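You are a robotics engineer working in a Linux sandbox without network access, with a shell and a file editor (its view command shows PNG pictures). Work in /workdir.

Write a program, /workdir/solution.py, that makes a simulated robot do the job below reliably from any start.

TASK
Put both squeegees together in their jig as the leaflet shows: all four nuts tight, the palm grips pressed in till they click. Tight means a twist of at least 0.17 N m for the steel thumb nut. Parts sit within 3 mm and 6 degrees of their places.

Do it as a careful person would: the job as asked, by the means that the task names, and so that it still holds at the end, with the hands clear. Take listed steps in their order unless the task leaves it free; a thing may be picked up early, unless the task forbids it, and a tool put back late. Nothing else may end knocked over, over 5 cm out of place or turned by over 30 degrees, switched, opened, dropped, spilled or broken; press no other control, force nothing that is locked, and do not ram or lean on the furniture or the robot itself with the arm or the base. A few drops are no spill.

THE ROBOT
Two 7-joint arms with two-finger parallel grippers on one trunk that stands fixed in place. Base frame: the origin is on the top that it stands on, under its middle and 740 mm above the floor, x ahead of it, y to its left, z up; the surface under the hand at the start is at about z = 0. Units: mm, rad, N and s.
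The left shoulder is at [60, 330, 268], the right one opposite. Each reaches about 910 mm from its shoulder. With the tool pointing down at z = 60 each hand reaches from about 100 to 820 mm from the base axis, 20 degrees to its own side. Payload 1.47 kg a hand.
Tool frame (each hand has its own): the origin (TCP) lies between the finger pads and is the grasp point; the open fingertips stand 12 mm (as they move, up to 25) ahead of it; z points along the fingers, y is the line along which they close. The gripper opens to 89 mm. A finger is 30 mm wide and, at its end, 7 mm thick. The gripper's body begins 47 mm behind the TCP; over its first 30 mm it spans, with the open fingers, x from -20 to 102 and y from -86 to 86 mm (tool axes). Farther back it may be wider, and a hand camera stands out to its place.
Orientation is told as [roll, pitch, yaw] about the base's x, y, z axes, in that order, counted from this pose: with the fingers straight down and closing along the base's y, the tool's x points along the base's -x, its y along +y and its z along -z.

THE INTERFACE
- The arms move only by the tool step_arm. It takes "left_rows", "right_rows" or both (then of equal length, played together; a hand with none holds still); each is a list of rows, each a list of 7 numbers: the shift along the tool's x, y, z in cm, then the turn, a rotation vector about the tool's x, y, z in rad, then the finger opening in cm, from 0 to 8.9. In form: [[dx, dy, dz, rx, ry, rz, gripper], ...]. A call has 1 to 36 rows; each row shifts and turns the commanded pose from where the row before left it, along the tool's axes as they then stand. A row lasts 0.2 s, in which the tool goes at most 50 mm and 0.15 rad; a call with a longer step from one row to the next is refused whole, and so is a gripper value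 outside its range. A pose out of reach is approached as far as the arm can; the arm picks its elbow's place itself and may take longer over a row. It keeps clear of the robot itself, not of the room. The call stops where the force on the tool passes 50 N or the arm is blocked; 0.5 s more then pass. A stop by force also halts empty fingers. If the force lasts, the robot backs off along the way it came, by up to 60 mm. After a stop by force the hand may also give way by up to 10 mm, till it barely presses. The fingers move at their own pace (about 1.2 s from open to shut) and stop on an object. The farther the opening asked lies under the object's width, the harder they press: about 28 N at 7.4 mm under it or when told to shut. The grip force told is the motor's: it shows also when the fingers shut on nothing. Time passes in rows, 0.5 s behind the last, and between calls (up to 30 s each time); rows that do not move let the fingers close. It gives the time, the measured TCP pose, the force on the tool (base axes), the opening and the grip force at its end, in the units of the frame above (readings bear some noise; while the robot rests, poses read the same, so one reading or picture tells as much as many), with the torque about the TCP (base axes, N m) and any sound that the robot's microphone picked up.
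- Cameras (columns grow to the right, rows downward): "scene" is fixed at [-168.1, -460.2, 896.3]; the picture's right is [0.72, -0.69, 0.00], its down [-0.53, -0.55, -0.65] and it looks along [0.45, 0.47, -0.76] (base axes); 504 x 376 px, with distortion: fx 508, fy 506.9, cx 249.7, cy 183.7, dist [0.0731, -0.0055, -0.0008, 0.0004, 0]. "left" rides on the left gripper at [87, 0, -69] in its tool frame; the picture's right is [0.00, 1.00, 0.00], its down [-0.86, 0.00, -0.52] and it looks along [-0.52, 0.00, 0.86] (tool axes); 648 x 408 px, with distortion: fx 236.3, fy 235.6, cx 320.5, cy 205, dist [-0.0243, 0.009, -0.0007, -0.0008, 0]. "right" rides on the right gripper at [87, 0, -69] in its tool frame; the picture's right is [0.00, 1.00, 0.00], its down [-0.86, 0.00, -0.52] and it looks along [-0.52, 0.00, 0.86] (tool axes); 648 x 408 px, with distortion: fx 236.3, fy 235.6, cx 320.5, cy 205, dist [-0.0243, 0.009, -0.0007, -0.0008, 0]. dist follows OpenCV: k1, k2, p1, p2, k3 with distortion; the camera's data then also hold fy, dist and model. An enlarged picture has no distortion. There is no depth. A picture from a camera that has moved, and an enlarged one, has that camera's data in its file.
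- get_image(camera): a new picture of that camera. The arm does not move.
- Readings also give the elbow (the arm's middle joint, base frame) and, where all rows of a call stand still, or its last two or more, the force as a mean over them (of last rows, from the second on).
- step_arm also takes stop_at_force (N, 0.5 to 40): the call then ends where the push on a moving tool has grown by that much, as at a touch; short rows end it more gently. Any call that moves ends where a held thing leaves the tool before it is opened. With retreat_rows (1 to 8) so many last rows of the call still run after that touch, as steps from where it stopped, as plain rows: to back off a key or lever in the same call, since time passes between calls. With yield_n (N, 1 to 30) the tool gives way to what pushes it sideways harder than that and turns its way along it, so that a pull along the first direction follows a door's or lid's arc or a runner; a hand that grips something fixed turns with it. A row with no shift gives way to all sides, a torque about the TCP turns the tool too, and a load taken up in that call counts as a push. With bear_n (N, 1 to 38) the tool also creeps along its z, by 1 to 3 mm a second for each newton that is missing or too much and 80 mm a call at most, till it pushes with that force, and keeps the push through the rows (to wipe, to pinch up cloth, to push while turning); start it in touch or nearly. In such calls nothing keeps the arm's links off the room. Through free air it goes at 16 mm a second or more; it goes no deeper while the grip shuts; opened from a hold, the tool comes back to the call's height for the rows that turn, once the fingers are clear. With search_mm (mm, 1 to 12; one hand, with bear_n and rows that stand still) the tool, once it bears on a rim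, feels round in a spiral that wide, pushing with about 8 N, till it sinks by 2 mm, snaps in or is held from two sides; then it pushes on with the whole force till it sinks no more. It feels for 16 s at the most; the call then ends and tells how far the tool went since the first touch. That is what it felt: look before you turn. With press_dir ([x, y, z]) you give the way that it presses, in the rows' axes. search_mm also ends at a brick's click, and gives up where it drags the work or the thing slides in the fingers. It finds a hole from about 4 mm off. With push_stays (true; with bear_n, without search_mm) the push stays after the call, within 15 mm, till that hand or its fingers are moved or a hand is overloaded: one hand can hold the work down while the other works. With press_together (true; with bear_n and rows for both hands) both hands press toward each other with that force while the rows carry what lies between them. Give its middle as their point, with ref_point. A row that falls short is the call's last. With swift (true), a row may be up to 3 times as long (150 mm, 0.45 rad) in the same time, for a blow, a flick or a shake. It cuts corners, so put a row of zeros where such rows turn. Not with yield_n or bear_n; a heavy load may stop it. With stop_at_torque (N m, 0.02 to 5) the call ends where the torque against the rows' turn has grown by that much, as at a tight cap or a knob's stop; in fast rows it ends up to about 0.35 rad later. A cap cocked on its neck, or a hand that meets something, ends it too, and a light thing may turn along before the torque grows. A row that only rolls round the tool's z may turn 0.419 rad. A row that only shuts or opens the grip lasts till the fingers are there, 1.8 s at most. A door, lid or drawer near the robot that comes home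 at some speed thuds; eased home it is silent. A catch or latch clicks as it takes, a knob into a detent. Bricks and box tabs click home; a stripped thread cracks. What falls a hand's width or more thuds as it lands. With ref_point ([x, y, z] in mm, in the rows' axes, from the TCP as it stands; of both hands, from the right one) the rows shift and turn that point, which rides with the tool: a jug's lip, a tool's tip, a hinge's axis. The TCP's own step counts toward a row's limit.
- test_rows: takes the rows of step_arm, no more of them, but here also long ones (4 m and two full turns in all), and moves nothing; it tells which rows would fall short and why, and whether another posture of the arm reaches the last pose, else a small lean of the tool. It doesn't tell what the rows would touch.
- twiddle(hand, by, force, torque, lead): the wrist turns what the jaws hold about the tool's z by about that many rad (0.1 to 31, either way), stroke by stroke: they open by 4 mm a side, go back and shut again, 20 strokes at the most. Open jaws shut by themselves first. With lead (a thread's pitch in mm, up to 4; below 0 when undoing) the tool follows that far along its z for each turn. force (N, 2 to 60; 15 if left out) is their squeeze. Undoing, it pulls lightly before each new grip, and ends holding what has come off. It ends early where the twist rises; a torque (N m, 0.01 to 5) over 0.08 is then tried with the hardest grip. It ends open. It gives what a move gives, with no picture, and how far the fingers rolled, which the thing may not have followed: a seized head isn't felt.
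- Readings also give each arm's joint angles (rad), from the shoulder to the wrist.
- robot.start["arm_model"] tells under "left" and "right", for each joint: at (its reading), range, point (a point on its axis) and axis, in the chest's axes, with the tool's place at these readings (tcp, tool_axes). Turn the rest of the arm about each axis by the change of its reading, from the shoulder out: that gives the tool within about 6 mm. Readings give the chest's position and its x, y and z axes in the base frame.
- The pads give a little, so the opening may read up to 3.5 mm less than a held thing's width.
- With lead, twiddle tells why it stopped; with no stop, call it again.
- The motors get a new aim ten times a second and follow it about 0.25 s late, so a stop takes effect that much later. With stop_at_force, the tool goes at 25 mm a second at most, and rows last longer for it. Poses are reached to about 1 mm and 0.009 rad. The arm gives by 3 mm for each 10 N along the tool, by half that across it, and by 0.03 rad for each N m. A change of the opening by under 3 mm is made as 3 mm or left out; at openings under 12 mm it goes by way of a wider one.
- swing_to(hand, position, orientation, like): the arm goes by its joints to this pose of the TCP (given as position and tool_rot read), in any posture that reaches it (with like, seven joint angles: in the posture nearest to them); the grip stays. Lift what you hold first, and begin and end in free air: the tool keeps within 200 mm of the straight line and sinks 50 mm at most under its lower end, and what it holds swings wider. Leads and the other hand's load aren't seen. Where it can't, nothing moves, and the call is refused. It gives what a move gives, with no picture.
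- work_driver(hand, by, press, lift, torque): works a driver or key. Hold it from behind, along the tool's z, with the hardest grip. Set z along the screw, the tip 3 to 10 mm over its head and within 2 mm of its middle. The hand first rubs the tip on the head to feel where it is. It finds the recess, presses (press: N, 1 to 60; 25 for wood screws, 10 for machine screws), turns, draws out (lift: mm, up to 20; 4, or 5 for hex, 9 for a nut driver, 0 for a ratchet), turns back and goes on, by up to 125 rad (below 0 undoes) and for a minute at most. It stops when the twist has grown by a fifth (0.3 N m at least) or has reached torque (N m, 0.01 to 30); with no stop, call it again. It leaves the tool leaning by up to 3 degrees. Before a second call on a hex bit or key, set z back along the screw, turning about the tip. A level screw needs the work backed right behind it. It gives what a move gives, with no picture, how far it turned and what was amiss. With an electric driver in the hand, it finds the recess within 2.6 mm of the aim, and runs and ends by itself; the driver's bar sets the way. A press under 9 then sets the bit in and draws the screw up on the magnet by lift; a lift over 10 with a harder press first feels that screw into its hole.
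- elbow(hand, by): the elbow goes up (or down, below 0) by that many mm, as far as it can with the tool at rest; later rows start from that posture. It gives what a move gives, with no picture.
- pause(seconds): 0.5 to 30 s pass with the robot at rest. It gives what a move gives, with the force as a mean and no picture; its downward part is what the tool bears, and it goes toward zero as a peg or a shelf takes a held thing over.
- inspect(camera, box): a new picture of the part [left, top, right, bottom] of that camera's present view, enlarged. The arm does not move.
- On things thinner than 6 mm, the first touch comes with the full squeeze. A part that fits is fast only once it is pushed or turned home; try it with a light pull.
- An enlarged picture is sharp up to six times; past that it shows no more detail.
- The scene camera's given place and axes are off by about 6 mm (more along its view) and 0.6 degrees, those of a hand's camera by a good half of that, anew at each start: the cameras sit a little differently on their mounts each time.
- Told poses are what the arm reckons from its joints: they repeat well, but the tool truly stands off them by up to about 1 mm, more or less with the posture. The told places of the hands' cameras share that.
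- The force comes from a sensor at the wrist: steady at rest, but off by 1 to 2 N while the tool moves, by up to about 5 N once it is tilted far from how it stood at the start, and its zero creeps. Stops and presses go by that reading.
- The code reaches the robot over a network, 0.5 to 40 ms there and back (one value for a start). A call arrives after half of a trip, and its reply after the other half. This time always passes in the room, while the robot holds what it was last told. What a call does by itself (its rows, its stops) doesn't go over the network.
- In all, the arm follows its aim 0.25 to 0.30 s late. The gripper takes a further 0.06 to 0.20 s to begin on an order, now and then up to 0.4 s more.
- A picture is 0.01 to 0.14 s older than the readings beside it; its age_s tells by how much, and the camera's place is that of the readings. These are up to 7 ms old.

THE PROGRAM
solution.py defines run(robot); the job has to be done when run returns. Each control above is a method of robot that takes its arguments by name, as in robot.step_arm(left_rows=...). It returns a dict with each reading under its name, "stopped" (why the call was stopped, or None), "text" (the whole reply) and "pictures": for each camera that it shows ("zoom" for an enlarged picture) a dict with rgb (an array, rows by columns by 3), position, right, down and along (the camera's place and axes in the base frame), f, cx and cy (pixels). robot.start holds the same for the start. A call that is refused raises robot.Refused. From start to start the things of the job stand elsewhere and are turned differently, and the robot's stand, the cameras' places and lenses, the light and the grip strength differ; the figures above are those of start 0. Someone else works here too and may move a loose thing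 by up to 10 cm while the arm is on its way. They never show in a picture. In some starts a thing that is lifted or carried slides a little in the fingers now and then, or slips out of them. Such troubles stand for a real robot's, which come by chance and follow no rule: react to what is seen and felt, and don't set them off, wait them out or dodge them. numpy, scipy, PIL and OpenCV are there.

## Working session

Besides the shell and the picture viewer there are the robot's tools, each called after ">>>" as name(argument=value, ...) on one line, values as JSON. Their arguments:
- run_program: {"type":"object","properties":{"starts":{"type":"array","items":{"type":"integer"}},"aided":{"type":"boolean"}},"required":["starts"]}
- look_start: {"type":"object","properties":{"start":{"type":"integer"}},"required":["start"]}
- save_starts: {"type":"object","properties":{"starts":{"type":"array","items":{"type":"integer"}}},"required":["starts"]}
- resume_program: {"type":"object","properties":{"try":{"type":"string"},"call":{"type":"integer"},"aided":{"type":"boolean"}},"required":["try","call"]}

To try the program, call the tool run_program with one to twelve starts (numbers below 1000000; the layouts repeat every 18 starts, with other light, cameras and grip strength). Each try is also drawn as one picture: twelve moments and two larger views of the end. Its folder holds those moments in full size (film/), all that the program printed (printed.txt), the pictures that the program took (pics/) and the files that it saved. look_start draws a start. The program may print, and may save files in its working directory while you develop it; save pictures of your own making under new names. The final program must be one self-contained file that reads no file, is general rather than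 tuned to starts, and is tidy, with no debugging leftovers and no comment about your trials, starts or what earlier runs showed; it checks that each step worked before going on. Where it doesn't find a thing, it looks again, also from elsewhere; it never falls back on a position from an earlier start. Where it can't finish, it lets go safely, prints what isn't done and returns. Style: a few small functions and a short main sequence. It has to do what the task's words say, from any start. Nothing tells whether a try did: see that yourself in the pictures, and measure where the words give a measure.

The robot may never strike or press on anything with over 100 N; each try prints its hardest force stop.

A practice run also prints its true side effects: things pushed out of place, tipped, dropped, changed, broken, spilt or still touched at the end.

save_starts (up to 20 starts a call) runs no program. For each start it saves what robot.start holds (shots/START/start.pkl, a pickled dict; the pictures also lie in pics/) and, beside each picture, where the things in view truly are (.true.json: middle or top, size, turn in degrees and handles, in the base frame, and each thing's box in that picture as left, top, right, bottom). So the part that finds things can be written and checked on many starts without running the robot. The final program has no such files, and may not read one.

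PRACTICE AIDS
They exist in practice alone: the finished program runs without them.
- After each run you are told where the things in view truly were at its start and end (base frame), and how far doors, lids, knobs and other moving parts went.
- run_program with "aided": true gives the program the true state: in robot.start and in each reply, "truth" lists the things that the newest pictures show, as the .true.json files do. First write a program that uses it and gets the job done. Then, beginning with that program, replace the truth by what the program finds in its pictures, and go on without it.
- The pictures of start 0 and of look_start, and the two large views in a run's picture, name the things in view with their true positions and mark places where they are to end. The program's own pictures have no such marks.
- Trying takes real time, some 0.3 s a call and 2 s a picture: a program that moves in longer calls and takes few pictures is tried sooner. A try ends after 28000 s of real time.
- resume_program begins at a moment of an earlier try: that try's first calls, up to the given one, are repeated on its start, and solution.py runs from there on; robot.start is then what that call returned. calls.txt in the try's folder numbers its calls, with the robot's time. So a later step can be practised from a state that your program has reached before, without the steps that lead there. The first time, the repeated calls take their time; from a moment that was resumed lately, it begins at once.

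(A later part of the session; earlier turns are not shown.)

```bash
cd /workdir && ls && cat mk.sh && cat t_opt.py && wc -l src/*
```

```text
base.py
col.py
dev.py
ds.py
ed.py
errs007.pkl
f1.py
f2.py
f3.py
f4.py
f5.py
fall.py
geo2.py
geo3.py
geo4.py
geo5.py
geo_fit.py
hv.py
kin.py
lint.py
m1.py
m2.py
m3.py
m4.py
m5.py
m6.py
m7.py
mf.py
mk.sh
mm.py
mont.py
pics
pl1.py
runs
shots
show_truth.py
sol_017.py
sol_020.py
solution.py
src
src_017
src_020
src_023
src_old1
src_old2
start0
t1.py
t_collect.py
t_drop.py
t_log.py
t_mech.py
t_mech2.py
t_opt.py
t_r12.py
t_side.py
t_slip.py
t_util.py
t_way.py
tc.py
ti.py
tj.py
tk.py
tr.py
ts.py
v
#!/bin/sh
cd /workdir && cat src/a_geom.py src/b_vision.py src/b_models.py src/b_search.py src/c_arm.py src/d_cell.py src/e_plan.py src/f_main.py "$@" > solution.py && python -c "import solution"
RESUME=("020_start377",304); VERBOSE[0]=True
@patch(None,'fill')
def _(old,cell,*seats):
    if seats[0].kind is NUT: raise Trouble('enough')
    old(cell,*seats)
   97 src/a_geom.py
  124 src/b_models.py
  285 src/b_search.py
  255 src/b_vision.py
  250 src/c_arm.py
  182 src/d_cell.py
  190 src/e_plan.py
  293 src/f_main.py
 1676 total
```

```bash
cd /workdir && cat src/a_geom.py src/b_vision.py
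```

```text
import itertools
from collections import defaultdict, namedtuple

import cv2
import numpy as np
from numpy.lib.stride_tricks import sliding_window_view
from scipy.optimize import least_squares
from scipy.spatial.transform import Rotation

UP = np.array([0.0, 0.0, 1.0])
FINGERS_DOWN = np.diag([-1.0, 1.0, -1.0])


# ---------------------------------------------------------------- poses (4 x 4, mm)

def spin(vector):
    return Rotation.from_rotvec(vector).as_matrix()


def turn_of(matrix):
    return Rotation.from_matrix(matrix[:3, :3]).as_rotvec()


def pose(at=(0, 0, 0), axes=None):
    frame = np.eye(4)
    frame[:3, 3] = at
    if axes is not None:
        frame[:3, :3] = axes
    return frame


def flat(at, yaw):
    return pose(at, spin(UP * yaw))


def inv(frame):
    return np.linalg.inv(frame)


def carry(frame, points):
    return np.asarray(points, float) @ frame[:3, :3].T + frame[:3, 3]


def shifted(frame, by):
    return pose(by) @ frame


def at_height(frame, z):
    return shifted(frame, UP * (z - frame[2, 3]))


def nudged(frame, step):
    """The frame shifted by step[:3] and turned about its own origin by step[3:]."""
    return pose(frame[:3, 3] + step[:3], spin(step[3:]) @ frame[:3, :3])


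def pose_change(start, end):
    return np.r_[end[:3, 3] - start[:3, 3], turn_of(end @ inv(start))]


def path(poses, step, turn):
    """The poses, with so many between them that none is over step (mm) and turn (rad) from the last."""
    found = [poses[0]]
    for here, goal in zip(poses, poses[1:]):
        change = pose_change(here, goal)
        count = max(1, int(np.ceil(max(np.linalg.norm(change[:3]) / step, np.linalg.norm(change[3:]) / turn))))
        found += [nudged(here, change * k / count) for k in range(1, count + 1)]
    return found


def unit(vectors):
    return vectors / np.maximum(np.linalg.norm(vectors, axis=-1, keepdims=True), 1e-9)


def wrap(angle):
    return (angle + np.pi) % (2 * np.pi) - np.pi


def slant_of(frame):
    """How far the frame's z leans from the vertical."""
    return np.arccos(np.clip(frame[2, 2], -1, 1))


def heading(frame):
    """Where the frame's x points, seen from above."""
    return np.arctan2(frame[1, 0], frame[0, 0])


def lean_and_yaw(axes):
    """Splits axes into a turn about the vertical, followed by a lean (a rotation vector)."""
    lean = unit(np.cross(UP, axes[:3, 2])) * slant_of(axes)
    return lean, heading(spin(-lean) @ axes[:3, :3])


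def tool_pose(at, yaw, pitch=0.0):
    """Fingers down, camera looking towards yaw; a pitch above 0 raises the camera's side."""
    return pose(at, spin(UP * yaw) @ spin([0, pitch, 0]) @ FINGERS_DOWN)


# ---------------------------------------------------------------- shapes

class Shape:
    """Points along the edges of a thing, made up of boxes and upright cylinders."""

    def __init__(self):
        self.edges = np.zeros((0, 14))    # point, tangent, the two faces' normals, rounding, weight
        self.boxes = np.zeros((0, 2, 3))
        self.drums = []

    def add(self, points, tangent, face_a, face_b, rounding=0.0, weight=1.0):
        columns = [np.broadcast_to(v, points.shape) for v in (points, tangent, face_a, face_b)]
        extra = np.broadcast_to([rounding, weight], (len(points), 2))
        self.edges = np.vstack([self.edges, np.hstack(columns + [extra])])
        return self

    def line(self, start, end, face_a, face_b, rounding=0.0, weight=1.0, pitch=3.0):
        start, end = np.array(start, float), np.array(end, float)
        length = np.linalg.norm(end - start)
        count = max(1, int(length / pitch))
        shares = (np.arange(count)[:, None] + 0.5) / count
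        return self.add(start + shares * (end - start), (end - start) / length, face_a, face_b, rounding, weight)

    def box(self, low, high, rounding=0.0, weight=1.0, pitch=3.0, foot=0.5):
        self.boxes = np.vstack([self.boxes, [[np.add(low, 0.3 * rounding), np.subtract(high, 0.3 * rounding)]]])
        core = np.array([np.add(low, rounding), np.subtract(high, rounding)])
        for along, i, j in itertools.product(range(3), (0, 1), (0, 1)):
            a, b = [k for k in range(3) if k != along]
            ends = core.copy()
            ends[:, a], ends[:, b] = core[i, a], core[j, b]
            faces = np.eye(3)[a] * (2 * i - 1), np.eye(3)[b] * (2 * j - 1)
            self.line(*ends, *faces, rounding, weight * (foot if faces[1][2] < 0 else 1), pitch)
        return self

    def ring(self, x, y, z, radius, facing=1, hollow=False, weight=1.0, count=16):
        angle = np.arange(count) * 2 * np.pi / count
        out = np.stack([np.cos(angle), np.sin(angle), 0 * angle], 1)
        side = UP * facing if hollow else out
        return self.add([x, y, z] + radius * out, np.cross(UP, out), UP * facing, side, 0, weight)

    def drum(self, x, y, low, high, radius, weight=1.0):
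        self.drums.append((x, y, low, high, radius, weight))
        return self

    def seen_from(self, eye):
        """Points, tangents and weights of the edges that show from eye."""
        point, tangent, face_a, face_b = (self.edges[:, k:k + 3] for k in (0, 3, 6, 9))
        rounding, weight = self.edges[:, 12], self.edges[:, 13]
        ray = unit(eye - point)
        front_a, front_b = (ray * face_a).sum(1) > 0, (ray * face_b).sum(1) > 0
        shown = np.where(rounding > 0, front_a != front_b, front_a | front_b) & (weight > 0)
        out = unit(np.cross(tangent, ray))
        out *= np.sign((out * (face_a + face_b)).sum(1))[:, None]
        found = [np.hstack([point + out * rounding[:, None], tangent, weight[:, None]])[shown]]
        for x, y, low, high, radius, weight in self.drums:
            side = unit(np.cross(UP, eye - [x, y, 0])) * radius
            found += [[[*([x, y, z] + sign * side), *UP, weight]]
                      for z in np.arange(low + 0.75, high, 1.5) for sign in (-1, 1)]
        found = np.vstack(found)
        found = found[~self.hides(found[:, :3], eye, -0.3)]
        return found[:, :3], found[:, 3:6], found[:, 6]

    def hides(self, points, eye, margin):
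        """Which of the points lie behind or within this shape, grown by margin."""
        ray = eye - points
        ray = np.where(np.abs(ray) < 1e-9, 1e-9, ray)
        ends = (self.boxes[None] + [[-margin], [margin]] - points[:, None, None]) / ray[:, None, None]
        enter, leave = ends.min(2).max(2), ends.max(2).min(2)
        hidden = ((leave > np.maximum(enter, 0)) & (enter < 1)).any(1)
        for x, y, low, high, radius, _ in self.drums:
            ends = (np.array([low - margin, high + margin]) - points[:, 2:]) / ray[:, 2:]
            enter, leave = np.maximum(ends.min(1), 0), ends.max(1)
            off = points[:, :2] - [x, y]
            nearest = np.clip(-(off * ray[:, :2]).sum(1) / (ray[:, :2] ** 2).sum(1), enter, leave)
            gap = np.linalg.norm(off + nearest[:, None] * ray[:, :2], axis=1)
            hidden |= (leave > enter) & (gap < radius + margin)
        return hidden

    def distance(self, points):
        """How far each of the points lies outside of this shape."""
        drums = [[(x - r, y - r, low), (x + r, y + r, high)] for x, y, low, high, r, _ in self.drums]
        low, high = np.array([*self.boxes, *drums]).transpose(1, 0, 2)
        outside = np.maximum(np.maximum(low - points[:, None], points[:, None] - high), 0)
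        return np.linalg.norm(outside, axis=2).min(1)


def finger_shape(opening):
    shape, tip = Shape(), tip_reach(opening)
    for sign in (-1, 1):
        for depth, start, end in ((7.5, tip, -50), (17, tip - 18, -50), (34, tip - 42, -70)):
            near, far = sorted((sign * opening / 2, sign * (opening / 2 + depth)))
            shape.box((-15, near, end), (15, far, start), weight=0, pitch=99)
    return shape.box((-20, -86, -120), (36, 86, -44), weight=0, pitch=99)


# ---------------------------------------------------------------- fitting shapes to pictures

def camera_frame(picture):
    axes = np.array([picture["right"], picture["down"], picture["along"]]).T
    return pose(picture["position"], Rotation.from_matrix(axes).as_matrix())


class View:
    """A picture, the pose of its camera, and the things (shape, pose) that block the sight."""

    def __init__(self, picture, camera, screens):
        self.rgb = picture["rgb"]
        self.f, self.middle = picture["f"], np.array([picture["cx"], picture["cy"]])
        self.camera, self.screens = camera, screens
        self.tones = cv2.GaussianBlur(self.rgb.astype(np.float32) + 20, (0, 0), 1.0)

    def project(self, points):
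        local = carry(inv(self.camera), points)
        return local[..., :2] / np.maximum(local[..., 2:], 1) * self.f + self.middle

    def shows(self, points, others=()):
        pixel = self.project(points)
        shown = ((pixel > 3) & (pixel < np.array(self.rgb.shape[1::-1]) - 4)).all(1)
        for shape, frame in [*self.screens, *others]:
            shown &= ~shape.hides(carry(inv(frame), points), carry(inv(frame), self.camera[:3, 3]), 1.0)
        return shown

    def sample(self, image, pixels):
        return cv2.remap(image, pixels.astype(np.float32), None, cv2.INTER_LINEAR, borderMode=cv2.BORDER_REPLICATE)


STEPS = 20


def edge_profiles(shape, frame, view, span, others):
    """For each shown edge point: its place, the direction across it, and how edge-like the
    picture is at offsets from -span to span (mm) in that direction."""
    eye = view.camera[:3, 3]
    points, tangents, weights = shape.seen_from(carry(inv(frame), eye))
    points, tangents = carry(frame, points), tangents @ frame[:3, :3].T
    across = np.cross(tangents, unit(points - eye))
    keep = view.shows(points, others) & (np.linalg.norm(across, axis=1) > 0.3)
    points, tangents, weights, across = points[keep], tangents[keep], weights[keep], unit(across[keep])
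    if len(points) == 0:
        return points, across, weights, np.zeros((0, 2 * STEPS + 1))
    pixel = view.project(points)
    along, normal = view.project(points + tangents) - pixel, view.project(points + across) - pixel
    scale = np.linalg.norm(normal, axis=1)[:, None, None]
    centres = pixel[:, None] + np.linspace(-span, span, 2 * STEPS + 1)[:, None] * normal[:, None]
    half = normal[:, None] / scale * np.maximum(1.0, scale * span / STEPS * 0.7)
    change = sum(view.sample(view.tones, centres + k * along[:, None] + half)
                 - view.sample(view.tones, centres + k * along[:, None] - half) for k in (-0.6, -0.2, 0.2, 0.6)) / 4
    change /= view.sample(view.tones, centres).mean(1, keepdims=True)
    grey = change.mean(2)
    strength = np.sqrt(grey ** 2 + 4 * ((change - grey[..., None]) ** 2).mean(2))
    return points, across, weights, strength


def gather(shape, frame, views, span, others):
    """Edge profiles of all views, with how each point moves across its edge as the pose changes."""
    found = [edge_profiles(shape, frame, view, span, others) for view in views]
    points, across, weights, strength = (np.concatenate(column) for column in zip(*found))
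    slopes = np.hstack([across, np.cross(points - frame[:3, 3], across)])
    owner = np.concatenate([np.full(len(item[0]), k) for k, item in enumerate(found)])
    return points, slopes, weights, strength, owner


def crests(strength, span, width):
    """The offset of the edge that each point is drawn to, and how clear that edge is (0 to 1)."""
    offsets = np.linspace(-span, span, 2 * STEPS + 1)
    before, here, after = strength[:, :-2], strength[:, 1:-1], strength[:, 2:]
    clear = clearness(strength)[:, 1:-1] * (here >= before) * (here > after)
    best = (clear * np.sqrt(here) / (1 + (offsets[1:-1] / width) ** 2)).argmax(1)
    before, here, after, clear = (v[np.arange(len(best)), best] for v in (before, here, after, clear))
    fine = 0.5 * (before - after) / np.minimum(before - 2 * here + after, -1e-9)
    return offsets[best + 1] + np.clip(fine, -1, 1) * span / STEPS, clear


def clearness(strength):
    floor = 0.012 + 2 * np.percentile(strength, 25)
    return strength ** 2 / (strength ** 2 + floor ** 2)


def slide(shape, frame, views, reach, moves, others):
    """The best of a grid of mixes of three moves, none of which shifts an edge by more than reach (mm)."""
    points, slopes, weights, strength, _ = gather(shape, frame, views, 2 * reach, others)
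    if len(points) < 8:
        return frame
    moves = moves * np.minimum(1, reach / (np.abs(slopes @ moves).max(0) + 1e-9))
    grid = np.array(list(itertools.product(np.linspace(-1, 1, 13), repeat=3)))
    index = np.clip(np.rint(slopes @ moves @ grid.T / (2 * reach) * STEPS) + STEPS, 0, 2 * STEPS).astype(int)
    merit = clearness(strength) + np.sqrt(strength / np.maximum(strength.max(1, keepdims=True), 0.05))
    total = weights @ np.take_along_axis(merit, index, 1) * (1 - 0.005 * (grid ** 2).sum(1))
    return nudged(frame, moves @ grid[total.argmax()])


def fit(shape, frame, views, reach, play, others=(), axes=np.eye(3)):
    """Fits a shape to the edges in the views, from a pose that is within reach (mm) of the true one.
    play is the doubt about that pose along and about the axes (mm, rad). Returns the pose and the
    share of its edges that were found."""
    prior, moves = frame, np.kron(np.eye(2), axes) * play
    loose = np.array(play) > [1, 1, 1, 0.04, 0.04, 0.04]
    searches = [free for free in ([0, 1, 5], [0, 1, 2], [2, 3, 4]) if loose[free].all()] or [[0, 2, 4]]
    while reach > 1.5:
        for free in searches:
            frame = slide(shape, frame, views, reach, 2 * moves[:, free], others)
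        reach /= 2
    stiffness = inv(moves @ moves.T)
    pixel = np.mean([np.linalg.norm(frame[:3, 3] - view.camera[:3, 3]) / view.f for view in views])
    score = 0.0
    for width in (2.0, 1.5, 1.0, 0.7, 0.5, 0.4, 0.3, 0.3):
        width = max(width, 0.8 * pixel)
        points, slopes, weights, strength, _ = gather(shape, frame, views, 2 * width + 1, others)
        if len(points) < 8:
            return frame, 0.0
        offset, clear = crests(strength, 2 * width + 1, width)
        trust = weights * clear / (1 + (offset / width) ** 2) ** 2 / (4 * width) ** 2
        pull = slopes.T @ (trust * offset) - stiffness @ pose_change(prior, frame)
        frame = nudged(frame, np.linalg.solve((slopes.T * trust) @ slopes + stiffness, pull))
        score = np.average(clear / (1 + (offset / (2 * width)) ** 4), weights=weights)
    return frame, score


def lying_play(height, tilt):
    """The play of a thing that lies somewhere, with this doubt about its height and its tilt."""
    return 30, 30, height, tilt, tilt, 0.2


def calibrate(shape, frame, views, doubt):
    """How the camera truly sits on its mount, from several views of one level box whose height is known
    within doubt (mm). Returns that error, the box's pose, and the share of its edges that were found."""
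    corners, told = np.array(list(itertools.product(*shape.boxes[0].T))), [view.camera for view in views]
    fits = [fit(shape, frame, [view], 12, lying_play(6, 0.01))[0] for view in views]
    seen = [carry(inv(view.camera) @ found, corners) for view, found in zip(views, fits)]

    def unpack(x):
        return pose(x[:3], spin(x[3:6] / 100)), nudged(frame, np.r_[x[6:9], 0, 0, x[9] / 100])

    def misses(x):
        error, place = unpack(x)
        return np.r_[np.ravel([carry(camera @ error, points) - carry(place, corners)
                               for camera, points in zip(told, seen)]), 2 * x[3:6], 0.2 * x[:3], x[8] / doubt]

    error, frame = unpack(least_squares(misses, np.zeros(10), loss="soft_l1").x)
    stiffness = 4 * np.diag(np.array([4, 4, 4, 0.012, 0.012, 0.012, *lying_play(doubt, 2e-5)]) ** -2)
    for width in (2, 1.5, 1, 0.7, 0.5, 0.4, 0.3, 0.3):
        for view, camera in zip(views, told):
            view.camera = camera @ error
        points, slopes, weights, strength, owner = gather(shape, frame, views, 2 * width + 1, ())
        offset, clear = crests(strength, 2 * width + 1, width)
        cameras, across = np.array([view.camera for view in views])[owner], slopes[:, :3]
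        moves = across, np.cross(points - cameras[:, :3, 3], across)
        slopes = np.hstack([-np.einsum("ni,nij->nj", move, cameras[:, :3, :3]) for move in moves] + [slopes])
        trust = weights * clear / (1 + (offset / width) ** 2) ** 2
        pull = slopes.T @ (trust * offset) - stiffness @ np.r_[error[:3, 3], turn_of(error), np.zeros(6)]
        step = np.linalg.solve((slopes.T * trust) @ slopes + stiffness, pull)
        error, frame = error @ pose(step[:3], spin(step[3:6])), nudged(frame, step[6:])
    return error, frame, np.average(clear / (1 + (offset / 0.8) ** 4), weights=weights)
```

```bash
cd /workdir && cat src/b_models.py src/b_search.py
```

```text
# ---------------------------------------------------------------- the things of the job
# Each thing's frame lies in the middle of its underside, x along it, y towards its back.

LENGTHS = {"short": 140, "long": 200}
POCKET_Y = {"short": -53.2, "long": 68.8}
JIG_TOP, LIP, BLOCK, RIM, STUD_TIP = 18.0, 7.0, 22.0, 25.8, 34.0
STUD_Y, SOCKET_Y = -23.5, 17.1
ON_STICKS = 15.0        # the height at which the rubbers are laid out
RIB_PITCH = 7.4         # on a palm grip's top
NUT_HEIGHT = 18.0
NUT_SLANTS = 0.0, 1.1, np.pi / 2, np.pi     # it rests on its collar, on two rims, on its side or on its head


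def stud_xs(length):
    return -0.3 * length, 0.3 * length


def holder_shape(length):
    shape = Shape().box((-length / 2, -7.5, 0), (length / 2, 37.5, BLOCK), rounding=3)
    shape.box((-length / 2, -37.5, 0), (length / 2, -4, LIP), rounding=1)
    shape.box((-43.5, SOCKET_Y - 16.5, BLOCK), (43.5, SOCKET_Y + 16.5, RIM), weight=0.6, foot=0.3)
    mouth = [(40.4 * x, SOCKET_Y + 13.4 * y, RIM) for x, y in ((-1, -1), (1, -1), (1, 1), (-1, 1))]
    for k in range(4):
        shape.line(mouth[k - 1], mouth[k], UP, UP, weight=0.6)
    for x in stud_xs(length):
        shape.drum(x, STUD_Y, LIP, STUD_TIP - 1.5, 2.9, weight=0.6)
        shape.ring(x, STUD_Y, STUD_TIP, 2.0, hollow=True, weight=0.6, count=10)
    return shape


def plate_shape(length, width, height, hole_y):
    shape = Shape().box((-length / 2, -width / 2, 0), (length / 2, width / 2, height))
    for x in stud_xs(length):
        shape.ring(x, hole_y, height, 3.3, hollow=True, weight=2)
    return shape


def jig_shape():
    shape = Shape().box((-115, -125, 0), (115, 125, JIG_TOP), rounding=0.8, pitch=6, foot=0.2)
    for size, y in POCKET_Y.items():
        x = LENGTHS[size] / 2 + 0.75
        for front in (y - 43.5, y + 38.25):
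            shape.box((-x - 5.25, front, JIG_TOP), (x + 5.25, front + 5.25, JIG_TOP + 5), weight=0.3, pitch=5, foot=1)
        for left in (-x - 5.25, x):     # only the end walls tell which way round the jig stands
            shape.box((left, y - 38.25, JIG_TOP), (left + 5.25, y + 38.25, JIG_TOP + 5), weight=1.5, pitch=4, foot=1)
    return shape


def nut_shape():
    shape = Shape().drum(0, 0, 6, NUT_HEIGHT, 11.5).drum(0, 0, 0, 6, 8.4)
    for z, radius, facing, count in ((NUT_HEIGHT, 11.3, 1, 48), (6, 11.3, -1, 48), (0, 8.2, -1, 32)):
        shape.ring(0, 0, z, radius, facing, count=count, weight=1 if facing > 0 else 0.6)
    for angle in np.arange(12) * np.pi / 6:
        out = spin(UP * angle)[0]
        shape.line(11.5 * out + 7 * UP, 11.5 * out + 17 * UP, out, out, weight=0.5, pitch=2)
    shape.ring(0, 0, NUT_HEIGHT, 3.3, hollow=True, weight=2, count=24)
    return shape.ring(0, 0, 0, 3.3, facing=-1, hollow=True, weight=2, count=24)


def grip_shape():
    shape = Shape().box((-40, -13, 0), (40, 13, 16), rounding=1.2, pitch=2)
    for rib, side in itertools.product(np.arange(-4.5, 5) * RIB_PITCH, (-1.4, 1.4)):
        shape.line((rib + side, -10, 16.3), (rib + side, 10, 16.3), UP, UP, weight=0.25, pitch=4)
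    return shape


class Kind:
    """A kind of thing. hold is where the fingertips take it: y, height, and its width there.
    clear is the least score at which it counts as recognised."""

    def __init__(self, name, shape, size, colour, hold=None, reversible=False, clear=0.55):
        self.name, self.shape, self.size, self.colour = name, shape, np.array(size, float), colour
        self.hold, self.reversible, self.clear = hold, reversible, clear
        self.small = size[0] < 100
        self.core = np.mgrid[-0.46:0.46:12j, -0.35:0.35:3j, 0.25:0.25:1j].reshape(3, -1).T * size

    def middle(self, frame):
        return carry(frame, UP * self.size[2] / 2)

    def corners(self, frame, margin=0.0):
        low = self.size * [-0.5, -0.5, 0] - margin
        return carry(frame, list(itertools.product(*zip(low, low + self.size + 2 * margin))))


class Thing:
    """Where a thing of some kind lies, or seems to lie. score tells how well the pictures bear that out."""

    def __init__(self, kind, frame, score=1.0):
        self.kind, self.frame, self.score = kind, frame, score

    def middle(self):
        return self.kind.middle(self.frame)

    def corners(self, margin=0.0):
        return self.kind.corners(self.frame, margin)

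    def solid(self):
        return self.kind.shape, self.frame

    def covers(self, other):
        """Whether the other's middle lies within this one's outline."""
        off = (other.middle() - self.middle()) @ self.frame[:3, :3]
        return (np.abs(off) < self.kind.size / 2 + [4, 4, 25]).all()


HANDLED, LEFT_THERE = 1.9, 2.0     # the scores of a thing that a hand has been at, or has left at its place

LEAFLET = Kind("leaflet", Shape().box((-218, -8, -20), (218, 200, 305), weight=0, pitch=999), (420, 30, 0), "grey")
LEAFLET_FACE = pose([0, -15, 0], spin([-0.46, 0, 0]))       # it leans back from the strip that is seen of its foot
JIG = Kind("jig", jig_shape(), (230, 250, 23), "blue", clear=0.45)
NUT = Kind("thumb nut", nut_shape(), (24, 24, NUT_HEIGHT), "grey", (0, 8.5, 23), clear=0.62)
PALM_GRIP = Kind("palm grip", grip_shape(), (80, 26, 16), "grey", (0, 7.5, 26), reversible=True, clear=0.6)
HOLDERS = {size: Kind(f"{size} holder", holder_shape(length), (length, 75, STUD_TIP), "grey", (15, 8.5, 45))
           for size, length in LENGTHS.items()}
RUBBERS = {size: Kind(f"{colour} rubber", plate_shape(LENGTHS[size], 48, 9, 9), (LENGTHS[size], 48, 9), colour,
                      (0, 2.0, 48))
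           for size, colour in (("short", "orange"), ("long", "green"))}
STRIPS = {size: Kind(f"{size} clamp strip", plate_shape(length, 26, 8, 0), (length, 26, 8), "grey", (0, 2.0, 26),
                     reversible=True)
          for size, length in LENGTHS.items()}
PLATES = [*RUBBERS.values(), *STRIPS.values()]      # alike on both faces
KINDS = [JIG, *HOLDERS.values(), *PLATES, PALM_GRIP, NUT]


# ---------------------------------------------------------------- finding things by colour and outline

CELL = 2.0


def colour_maps(view):
    """How far each pixel is of each colour, told against the warm tone of the wood."""
    plain = view.tones.transpose(2, 0, 1) - 20
    red, green, blue = np.log(plain + 8)
    cool, leafy = blue - red, green - (red + blue) / 2
    woody = cool[(cool > -0.9) & (cool < 0) & (np.abs(leafy - 0.04) < 0.07)]
    cool = cool - (np.percentile(woody, 20) + 0.03 if woody.size > 0.05 * cool.size else -0.45)
    above = lambda value, limit, soft=0.16: np.clip((value - limit) / soft + 0.5, 0, 1).astype(np.float32)
    glaring = above(plain[1] - plain[2], 68, 20) * (plain[0] > plain[1] - 5)     # orange in too much light
    return {"grey": above(cool, 0.2) * above(-cool, -0.75) * above(-leafy, -0.25),
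            "blue": above(cool, 0.72),
            "green": above(leafy, 0.33) * above(cool, 0.0),
            "orange": np.maximum(above(-cool, 0.28) * above(leafy, 0.04, 0.05), glaring)}


def plan_view(views, middle, radius, height):
    """The colour maps as seen from above, on a square grid at this height, averaged over the views."""
    ticks = np.arange(-radius, radius + 1, CELL)
    points = np.stack([*np.meshgrid(middle[0] + ticks, middle[1] + ticks), np.full((len(ticks),) * 2, height)], -1)
    coarse = points[::4, ::4]
    count = np.full(points.shape[:2], 0.01, np.float32)
    sums = defaultdict(lambda: np.full_like(count, 0.0035))
    for view in views:
        shown = view.shows(coarse.reshape(-1, 3)).reshape(coarse.shape[:2])
        shown = np.kron(shown, np.ones((4, 4), bool))[:len(ticks), :len(ticks)]
        pixels = view.project(points)
        count += shown
        for name, image in colour_maps(view).items():
            sums[name] += shown * view.sample(image, pixels)
    maps = defaultdict(lambda: np.zeros_like(count), {name: image / count for name, image in sums.items()})
    maps["blue"] = cv2.morphologyEx(maps["blue"], cv2.MORPH_CLOSE, np.ones((9, 9)))     # over the pockets' walls
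    return maps


def outline_match(image, length, width, open_back):
    """For each cell: how well a filled rectangle that lies along the rows there stands out."""
    def mean(dx, dy, size_x, size_y):
        blurred = cv2.blur(image, (int(size_x / CELL) | 1, int(size_y / CELL) | 1))
        return np.roll(blurred, (-round(dy / CELL), -round(dx / CELL)), (0, 1))
    ends = [mean(s * (length / 2 - 5), 0, 6, width - 6) for s in (-1, 1)]
    inside = (mean(0, 0, length - 4, width - 4) + np.minimum(*ends)) / 2
    around = [mean(s * (length / 2 + 8), 0, 8, width) for s in (-1, 1)]
    around += [mean(0, s * (width / 2 + 8), length, 8) for s in ((-1,) if open_back else (-1, 1))]
    return inside - 0.6 * np.mean(around, 0) - 0.4 * np.max(around, 0)


def search(views, kinds, middle, radius, height=20.0):
    """Things of these kinds that seem to lie around middle, the likeliest first."""
    maps = plan_view(views, middle, radius, height)
    found = []
    for kind in kinds:
        image = maps[kind.colour]
        length, width = (20, 20) if kind is NUT else kind.size[:2]
        centre, size = (len(image) - 1) / 2, image.shape
        best, yaws = np.zeros(size, np.float32), np.zeros(size)
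        for degrees in np.arange(*((-130, -50) if kind is LEAFLET else (0, 180)), 900 / length):
            turn = cv2.getRotationMatrix2D((centre, centre), degrees, 1)
            match = outline_match(cv2.warpAffine(image, turn, size), length, width, kind is LEAFLET)
            match = cv2.warpAffine(match, turn, size, flags=cv2.WARP_INVERSE_MAP | cv2.INTER_LINEAR)
            yaws[match > best] = np.radians(degrees)
            best = np.maximum(best, match)
        while best.max() > 0.35:
            row, column = np.unravel_index(best.argmax(), size)
            at = [*(middle[:2] + (np.array([column, row]) - centre) * CELL), height - min(0.7 * kind.size[2], 13)]
            found.append(Thing(kind, flat(at, yaws[row, column]), float(best.max())))
            cv2.circle(best, (int(column), int(row)), int(max(width, length / 2) / CELL), 0, -1)
    return sorted(found, key=lambda thing: -thing.score)


def overturned(kind, frame):
    """The pose of a thing that takes the same room, upside down."""
    return frame @ pose(UP * kind.size[2], spin([0, np.pi, 0]))


def levelled(kind, frame):
    """The pose without the tilts that are too slight to be told from pictures. A nut's y is made level."""
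    if kind is not NUT and frame[2, 2] < 0:
        upright = levelled(kind, overturned(kind, frame))
        return upright if kind in PLATES else overturned(kind, upright)
    if kind is NUT:
        slant = next((rest for rest in NUT_SLANTS if abs(slant_of(frame) - rest) < 0.15), slant_of(frame))
        yaw, lean = np.arctan2(frame[1, 2], frame[0, 2]), [0, slant, 0]
    else:
        lean, yaw = lean_and_yaw(frame)
        lean = lean @ spin(UP * yaw)
        lean *= np.abs(lean) * kind.size[[1, 0, 2]] / 2 > 1.5
    return pose(kind.middle(frame), spin(UP * yaw) @ spin(lean)) @ pose(-UP * kind.size[2] / 2)


def search_near(guess, views, doubt, height=20.0):
    """What the colours show of this kind of thing within doubt (mm) of the guess, the likeliest first."""
    middle = guess.middle()
    found = search(views, [guess.kind], middle, doubt + np.hypot(*guess.kind.size[:2]) / 2 + 20, height)
    return [thing for thing in found if np.linalg.norm(thing.middle()[:2] - middle[:2]) < doubt]


def identify(kind, rough, views, others):
    """The exact pose of a large thing that lies any way round at this rough one, and how well it fits the views."""
    count = 4 if kind is JIG else 1 if kind.reversible else 2
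    tries = [fit(kind.shape, rough @ flat([0, 0, 0], 2 * np.pi * k / count), views, 7, lying_play(7, 0.1), others)
             for k in range(count)]
    tries = [fit(kind.shape, frame, views, 2, lying_play(4, 0.1), others) for frame, _ in tries]
    frame, score = max(tries, key=lambda found: found[1])
    points = carry(frame, kind.shape.edges[:, :3])
    open_share = np.mean([view.shows(points, others).mean() for view in views])
    return Thing(kind, levelled(kind, frame), score * min(1, open_share / 0.35))


def recognise_lying(guess, views, doubt, others):
    """The poses at which the colours show a large thing that lies about level."""
    kind, found = guess.kind, []
    roughs = (rough for height in (20, 12, 30, 42, 54) for rough in search_near(guess, views, doubt, height)[:1]
              if rough.score > 0.62 or kind is JIG)
    for rough in itertools.chain(roughs, [guess] * (guess.score == LEFT_THERE)):
        found.append(identify(kind, rough.frame, views, others))
        if found[-1].score > kind.clear + 0.1:
            break
    return found


# ---------------------------------------------------------------- finding small or fallen things by their edges

BINS = 8


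def novelty(view, others):
    """For each pixel: 1, or less where an edge of the other things shows."""
    image, eye = np.ones(view.rgb.shape[:2], np.float32), view.camera[:3, 3]
    for shape, frame in others:
        points, tangents, _ = shape.seen_from(carry(inv(frame), eye))
        shown = view.shows(carry(frame, points), [other for other in others if other[1] is not frame])
        ends = np.stack([view.project(carry(frame, points + k * tangents))[shown] for k in (-3, 3)], 1)
        cv2.polylines(image, np.int32(ends), False, 0.4, int(2.5 * view.f / np.linalg.norm(frame[:3, 3] - eye)) + 1)
    return image


def edge_maps(view, centre, step, reach):
    """For a window of reach cells around the pixel centre, each step pixels wide: how near each cell lies
    to an edge. There is one map for each direction of edges, one for all of them, and one of the colour sought."""
    cells = np.indices((2 * reach + 1,) * 2)[::-1].transpose(1, 2, 0)
    pixels = centre + step * (cells - reach)
    tones = np.log(view.sample(cv2.GaussianBlur(view.tones, (0, 0), 0.3 * step), pixels))
    grey = tones.mean(2, keepdims=True)
    down, right = np.gradient(np.dstack([grey, 1.15 * (tones - grey)]), axis=(0, 1))
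    angle = np.arctan2(2 * (right * down).sum(2), (right ** 2 - down ** 2).sum(2)) / 2
    strength = 2 * np.sqrt((right ** 2 + down ** 2).sum(2))
    inside = ((pixels > 0) & (pixels < view.rgb.shape[1::-1])).all(2)
    normal = np.dstack([np.cos(angle), np.sin(angle)])
    crest = strength >= np.maximum(view.sample(strength, cells + normal), view.sample(strength, cells - normal))
    clear = inside * crest * strength ** 2 / (strength ** 2 + (0.03 + 2 * np.percentile(strength, 25)) ** 2)
    clear *= view.sample(view.novel, pixels)
    maps = [clear * np.cos(angle - k * np.pi / BINS) ** 8 for k in range(BINS)] + [clear]
    maps = [sum(share * cv2.dilate(image, cv2.getStructuringElement(cv2.MORPH_ELLIPSE, (size, size)))
                for size, share in ((1, 0.2), (3, 0.5), (5, 0.3))) for image in maps]
    return np.float32([*maps, inside * (view.sample(view.tint, pixels) - 1)])


def template(kind, frame, view, grain):
    """The pixels at which the thing's edges would show, with the map and the weight of each.
    Edges beside a small thing count against it, and so does the wrong colour within a large one."""
    eye = carry(inv(frame), view.camera[:3, 3])
    points, tangents, weights = (column[::max(1, int(grain))] for column in kind.shape.seen_from(eye))
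    pixels, ahead = (view.project(carry(frame, spots)) for spots in (points, points + tangents))
    bins = np.rint(np.arctan2(*(ahead - pixels).T[::-1]) / np.pi * BINS + BINS / 2).astype(int) % BINS
    if kind.small:
        across = 5 * grain * unit(np.cross(tangents, points - eye))
        spots = np.vstack([points + across, points - across])
        spots, weight = spots[~kind.shape.hides(spots + 60 * unit(spots - eye), eye, 3 * grain)], -0.6
    else:
        spots, weight = kind.core, 0.6
    return (np.vstack([pixels, view.project(carry(frame, spots))]), np.r_[bins, [BINS + (not kind.small)] * len(spots)],
            np.r_[weights / weights.sum(), np.full(len(spots), weight / max(1, len(spots)))])


def sweep(kind, turns, views, middle, doubt, grain):
    """Tries the thing with each of the turns at all places within doubt (mm along x, y and z) of middle.
    Returns the best place for each turn, the likeliest first."""
    ticks = [np.arange(-reach, reach + 0.1, grain * pitch) for reach, pitch in zip(doubt, (1.5, 1.5, 2.5))]
    shifts = np.stack(np.meshgrid(*ticks), -1).reshape(len(ticks[1]), -1, 3)
    frames = [pose(middle, axes) @ pose(-UP * kind.size[2] / 2) for axes in turns]
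    totals = np.zeros((len(frames), *shifts.shape[:2]), np.float32)
    for view in views:
        centre, step = view.project(middle), grain * view.f / np.linalg.norm(middle - view.camera[:3, 3])
        cells = (view.project(middle + shifts) - centre) / step
        span, margin = int(np.abs(cells).max()) + 1, int(0.7 * np.linalg.norm(kind.size) / grain) + 10
        windows = sliding_window_view(edge_maps(view, centre, step, span + margin), (2 * span + 1,) * 2, (1, 2))
        for frame, total in zip(frames, totals):
            pixels, bins, weights = template(kind, frame, view, grain)
            x, y = np.clip(np.rint((pixels - centre) / step).astype(int) + margin, 0, 2 * margin).T
            match = np.tensordot(np.float32(weights), windows[np.int_(bins), y, x], 1)
            total += view.sample(match, cells + span) / len(views)
    found = [Thing(kind, shifted(frame, shifts.reshape(-1, 3)[total.argmax()]), float(total.max()))
             for frame, total in zip(frames, totals)]
    return sorted(found, key=lambda thing: -thing.score)


def climb(thing, views, grain):
    """Turns and shifts a thing bit by bit, for as long as that makes it match better."""
    sizes = grain * np.array([5.2, 8.8, 4]) / thing.kind.size[[1, 0, 0]]
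    steps = [spin(sizes * step) for step in itertools.product((-1, 0, 1), repeat=3)]
    thing = Thing(thing.kind, thing.frame, -1)
    while True:
        turns = thing.frame[:3, :3] @ steps
        better = sweep(thing.kind, turns, views, thing.middle(), np.multiply(grain, [6, 6, 10]), grain)[0]
        if better.score < thing.score + 0.003:
            return thing
        thing = better


def likely_turns(guess, fallen):
    """The ways that the thing may be turned, in groups. A large one that falls keeps about its heading."""
    kind = guess.kind
    if kind is NUT:
        return [[spin(UP * k * np.pi / 12) @ spin([0, slant, 0])
                 for slant in NUT_SLANTS for k in range(24 if np.sin(slant) > 0.1 else 1)]]
    yaws, pitches = np.degrees(heading(guess.frame)) + np.arange(-30, 31, 5), (-9, 0, 9)
    if kind is PALM_GRIP:
        yaws, pitches = range(0, 180, 6), range(-14, 15, 7)
    return [Rotation.from_euler("ZYX", list(itertools.product(yaws, pitches, [roll])), degrees=True).as_matrix()
            for roll in ((0, -45, 45, 90) if fallen else (0,))]


def sunk(thing, others):
    """The share of the thing's core that would lie within the table or the other things."""
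    core = carry(thing.frame, thing.kind.core) + UP * 2
    inside = [shape.distance(carry(inv(frame), core)) == 0 for shape, frame in others]
    return np.any([core[:, 2] < 0, *inside], 0).mean()


def ribbed(frame, views):
    """Whether a palm grip's top shows its ribs (up to 1) or is plain (down to -1); 0 if it is turned away."""
    along, shares = np.arange(-80, 80) * RIB_PITCH / 20, []
    points = carry(frame, np.stack(np.meshgrid(along, np.arange(-7, 8), 16), -1)[:, :, 0])
    for view in views:
        if unit(view.camera[:3, 3] - frame[:3, 3]) @ frame[:3, 2] > 0.3:
            tones = np.log(view.sample(view.tones, view.project(points))).mean((0, 2))
            tones -= np.polyval(np.polyfit(along, tones, 4), along)
            shares.append(tones.reshape(8, 20).mean(0).var() / (tones.var() + 1e-9))
    return np.clip(4 * max(shares) - 1.4, -1, 1) if shares else 0


def roughly(guess, views, doubt, others, fallen):
    """A few poses within doubt (mm) of the guess at which the edges match best."""
    kind, (x, y, z), count = guess.kind, guess.middle(), int(np.ceil(doubt / 36))
    for view in views:
        view.novel, view.tint = novelty(view, others), colour_maps(view)[kind.colour]
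    coarse, *finer = (0.5,) if kind is NUT else (1.0, 0.5) if kind.small else (2.5, 2.0, 1.0)
    ticks, reach = (2 * np.arange(count) + 1 - count) * doubt / count, (doubt / count, doubt / count, 12)
    tiles = list(itertools.product(x + ticks, y + ticks, (15, 38, 61) if fallen else [max(z, 18)]))
    found = []
    for turns in likely_turns(guess, fallen):
        roughs = [rough for tile in tiles for rough in sweep(kind, turns, views, np.array(tile), reach, coarse)[:8]]
        found += sorted(roughs, key=lambda rough: sunk(rough, others) / 2 - rough.score)[:1 if found else 4]
    if not (kind.small or kind.reversible):
        found += [Thing(kind, rough.frame @ flat([0, 0, 0], np.pi)) for rough in found]
    for grain in finer:
        found = [climb(rough, views, grain) for rough in found]
    return found


def recognise_by_edges(guess, views, doubt, others, fallen):
    kind, found = guess.kind, []
    for rough in roughly(guess, views, doubt, others, fallen) + [guess] * (guess.score == LEFT_THERE):
        frame, share = fit(kind.shape, rough.frame, views, 1.5, lying_play(3, 0.1), others)
        score = sweep(kind, [frame[:3, :3]], views, kind.middle(frame), (0, 0, 0), 0.5)[0].score
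        score += share / 2 + (min(guess.score, 1) - 1) / 5 - sunk(Thing(kind, frame), others) / 2
        if kind is PALM_GRIP:
            frame = max(frame, overturned(kind, frame), key=lambda way: ribbed(way, views))
            score += 0.25 * ribbed(frame, views)
        found.append(Thing(kind, levelled(kind, frame), score))
    return found


def recognise(guess, views, doubt, others, fallen):
    """The thing that two close views show near the guess, or None. If fallen, it may lie at any height and tilt."""
    found = (recognise_by_edges(guess, views, doubt, others, fallen) if guess.kind.small or fallen
             else recognise_lying(guess, views, doubt, others))
    return max((thing for thing in found if thing.score > guess.kind.clear), key=lambda thing: thing.score, default=None)
```

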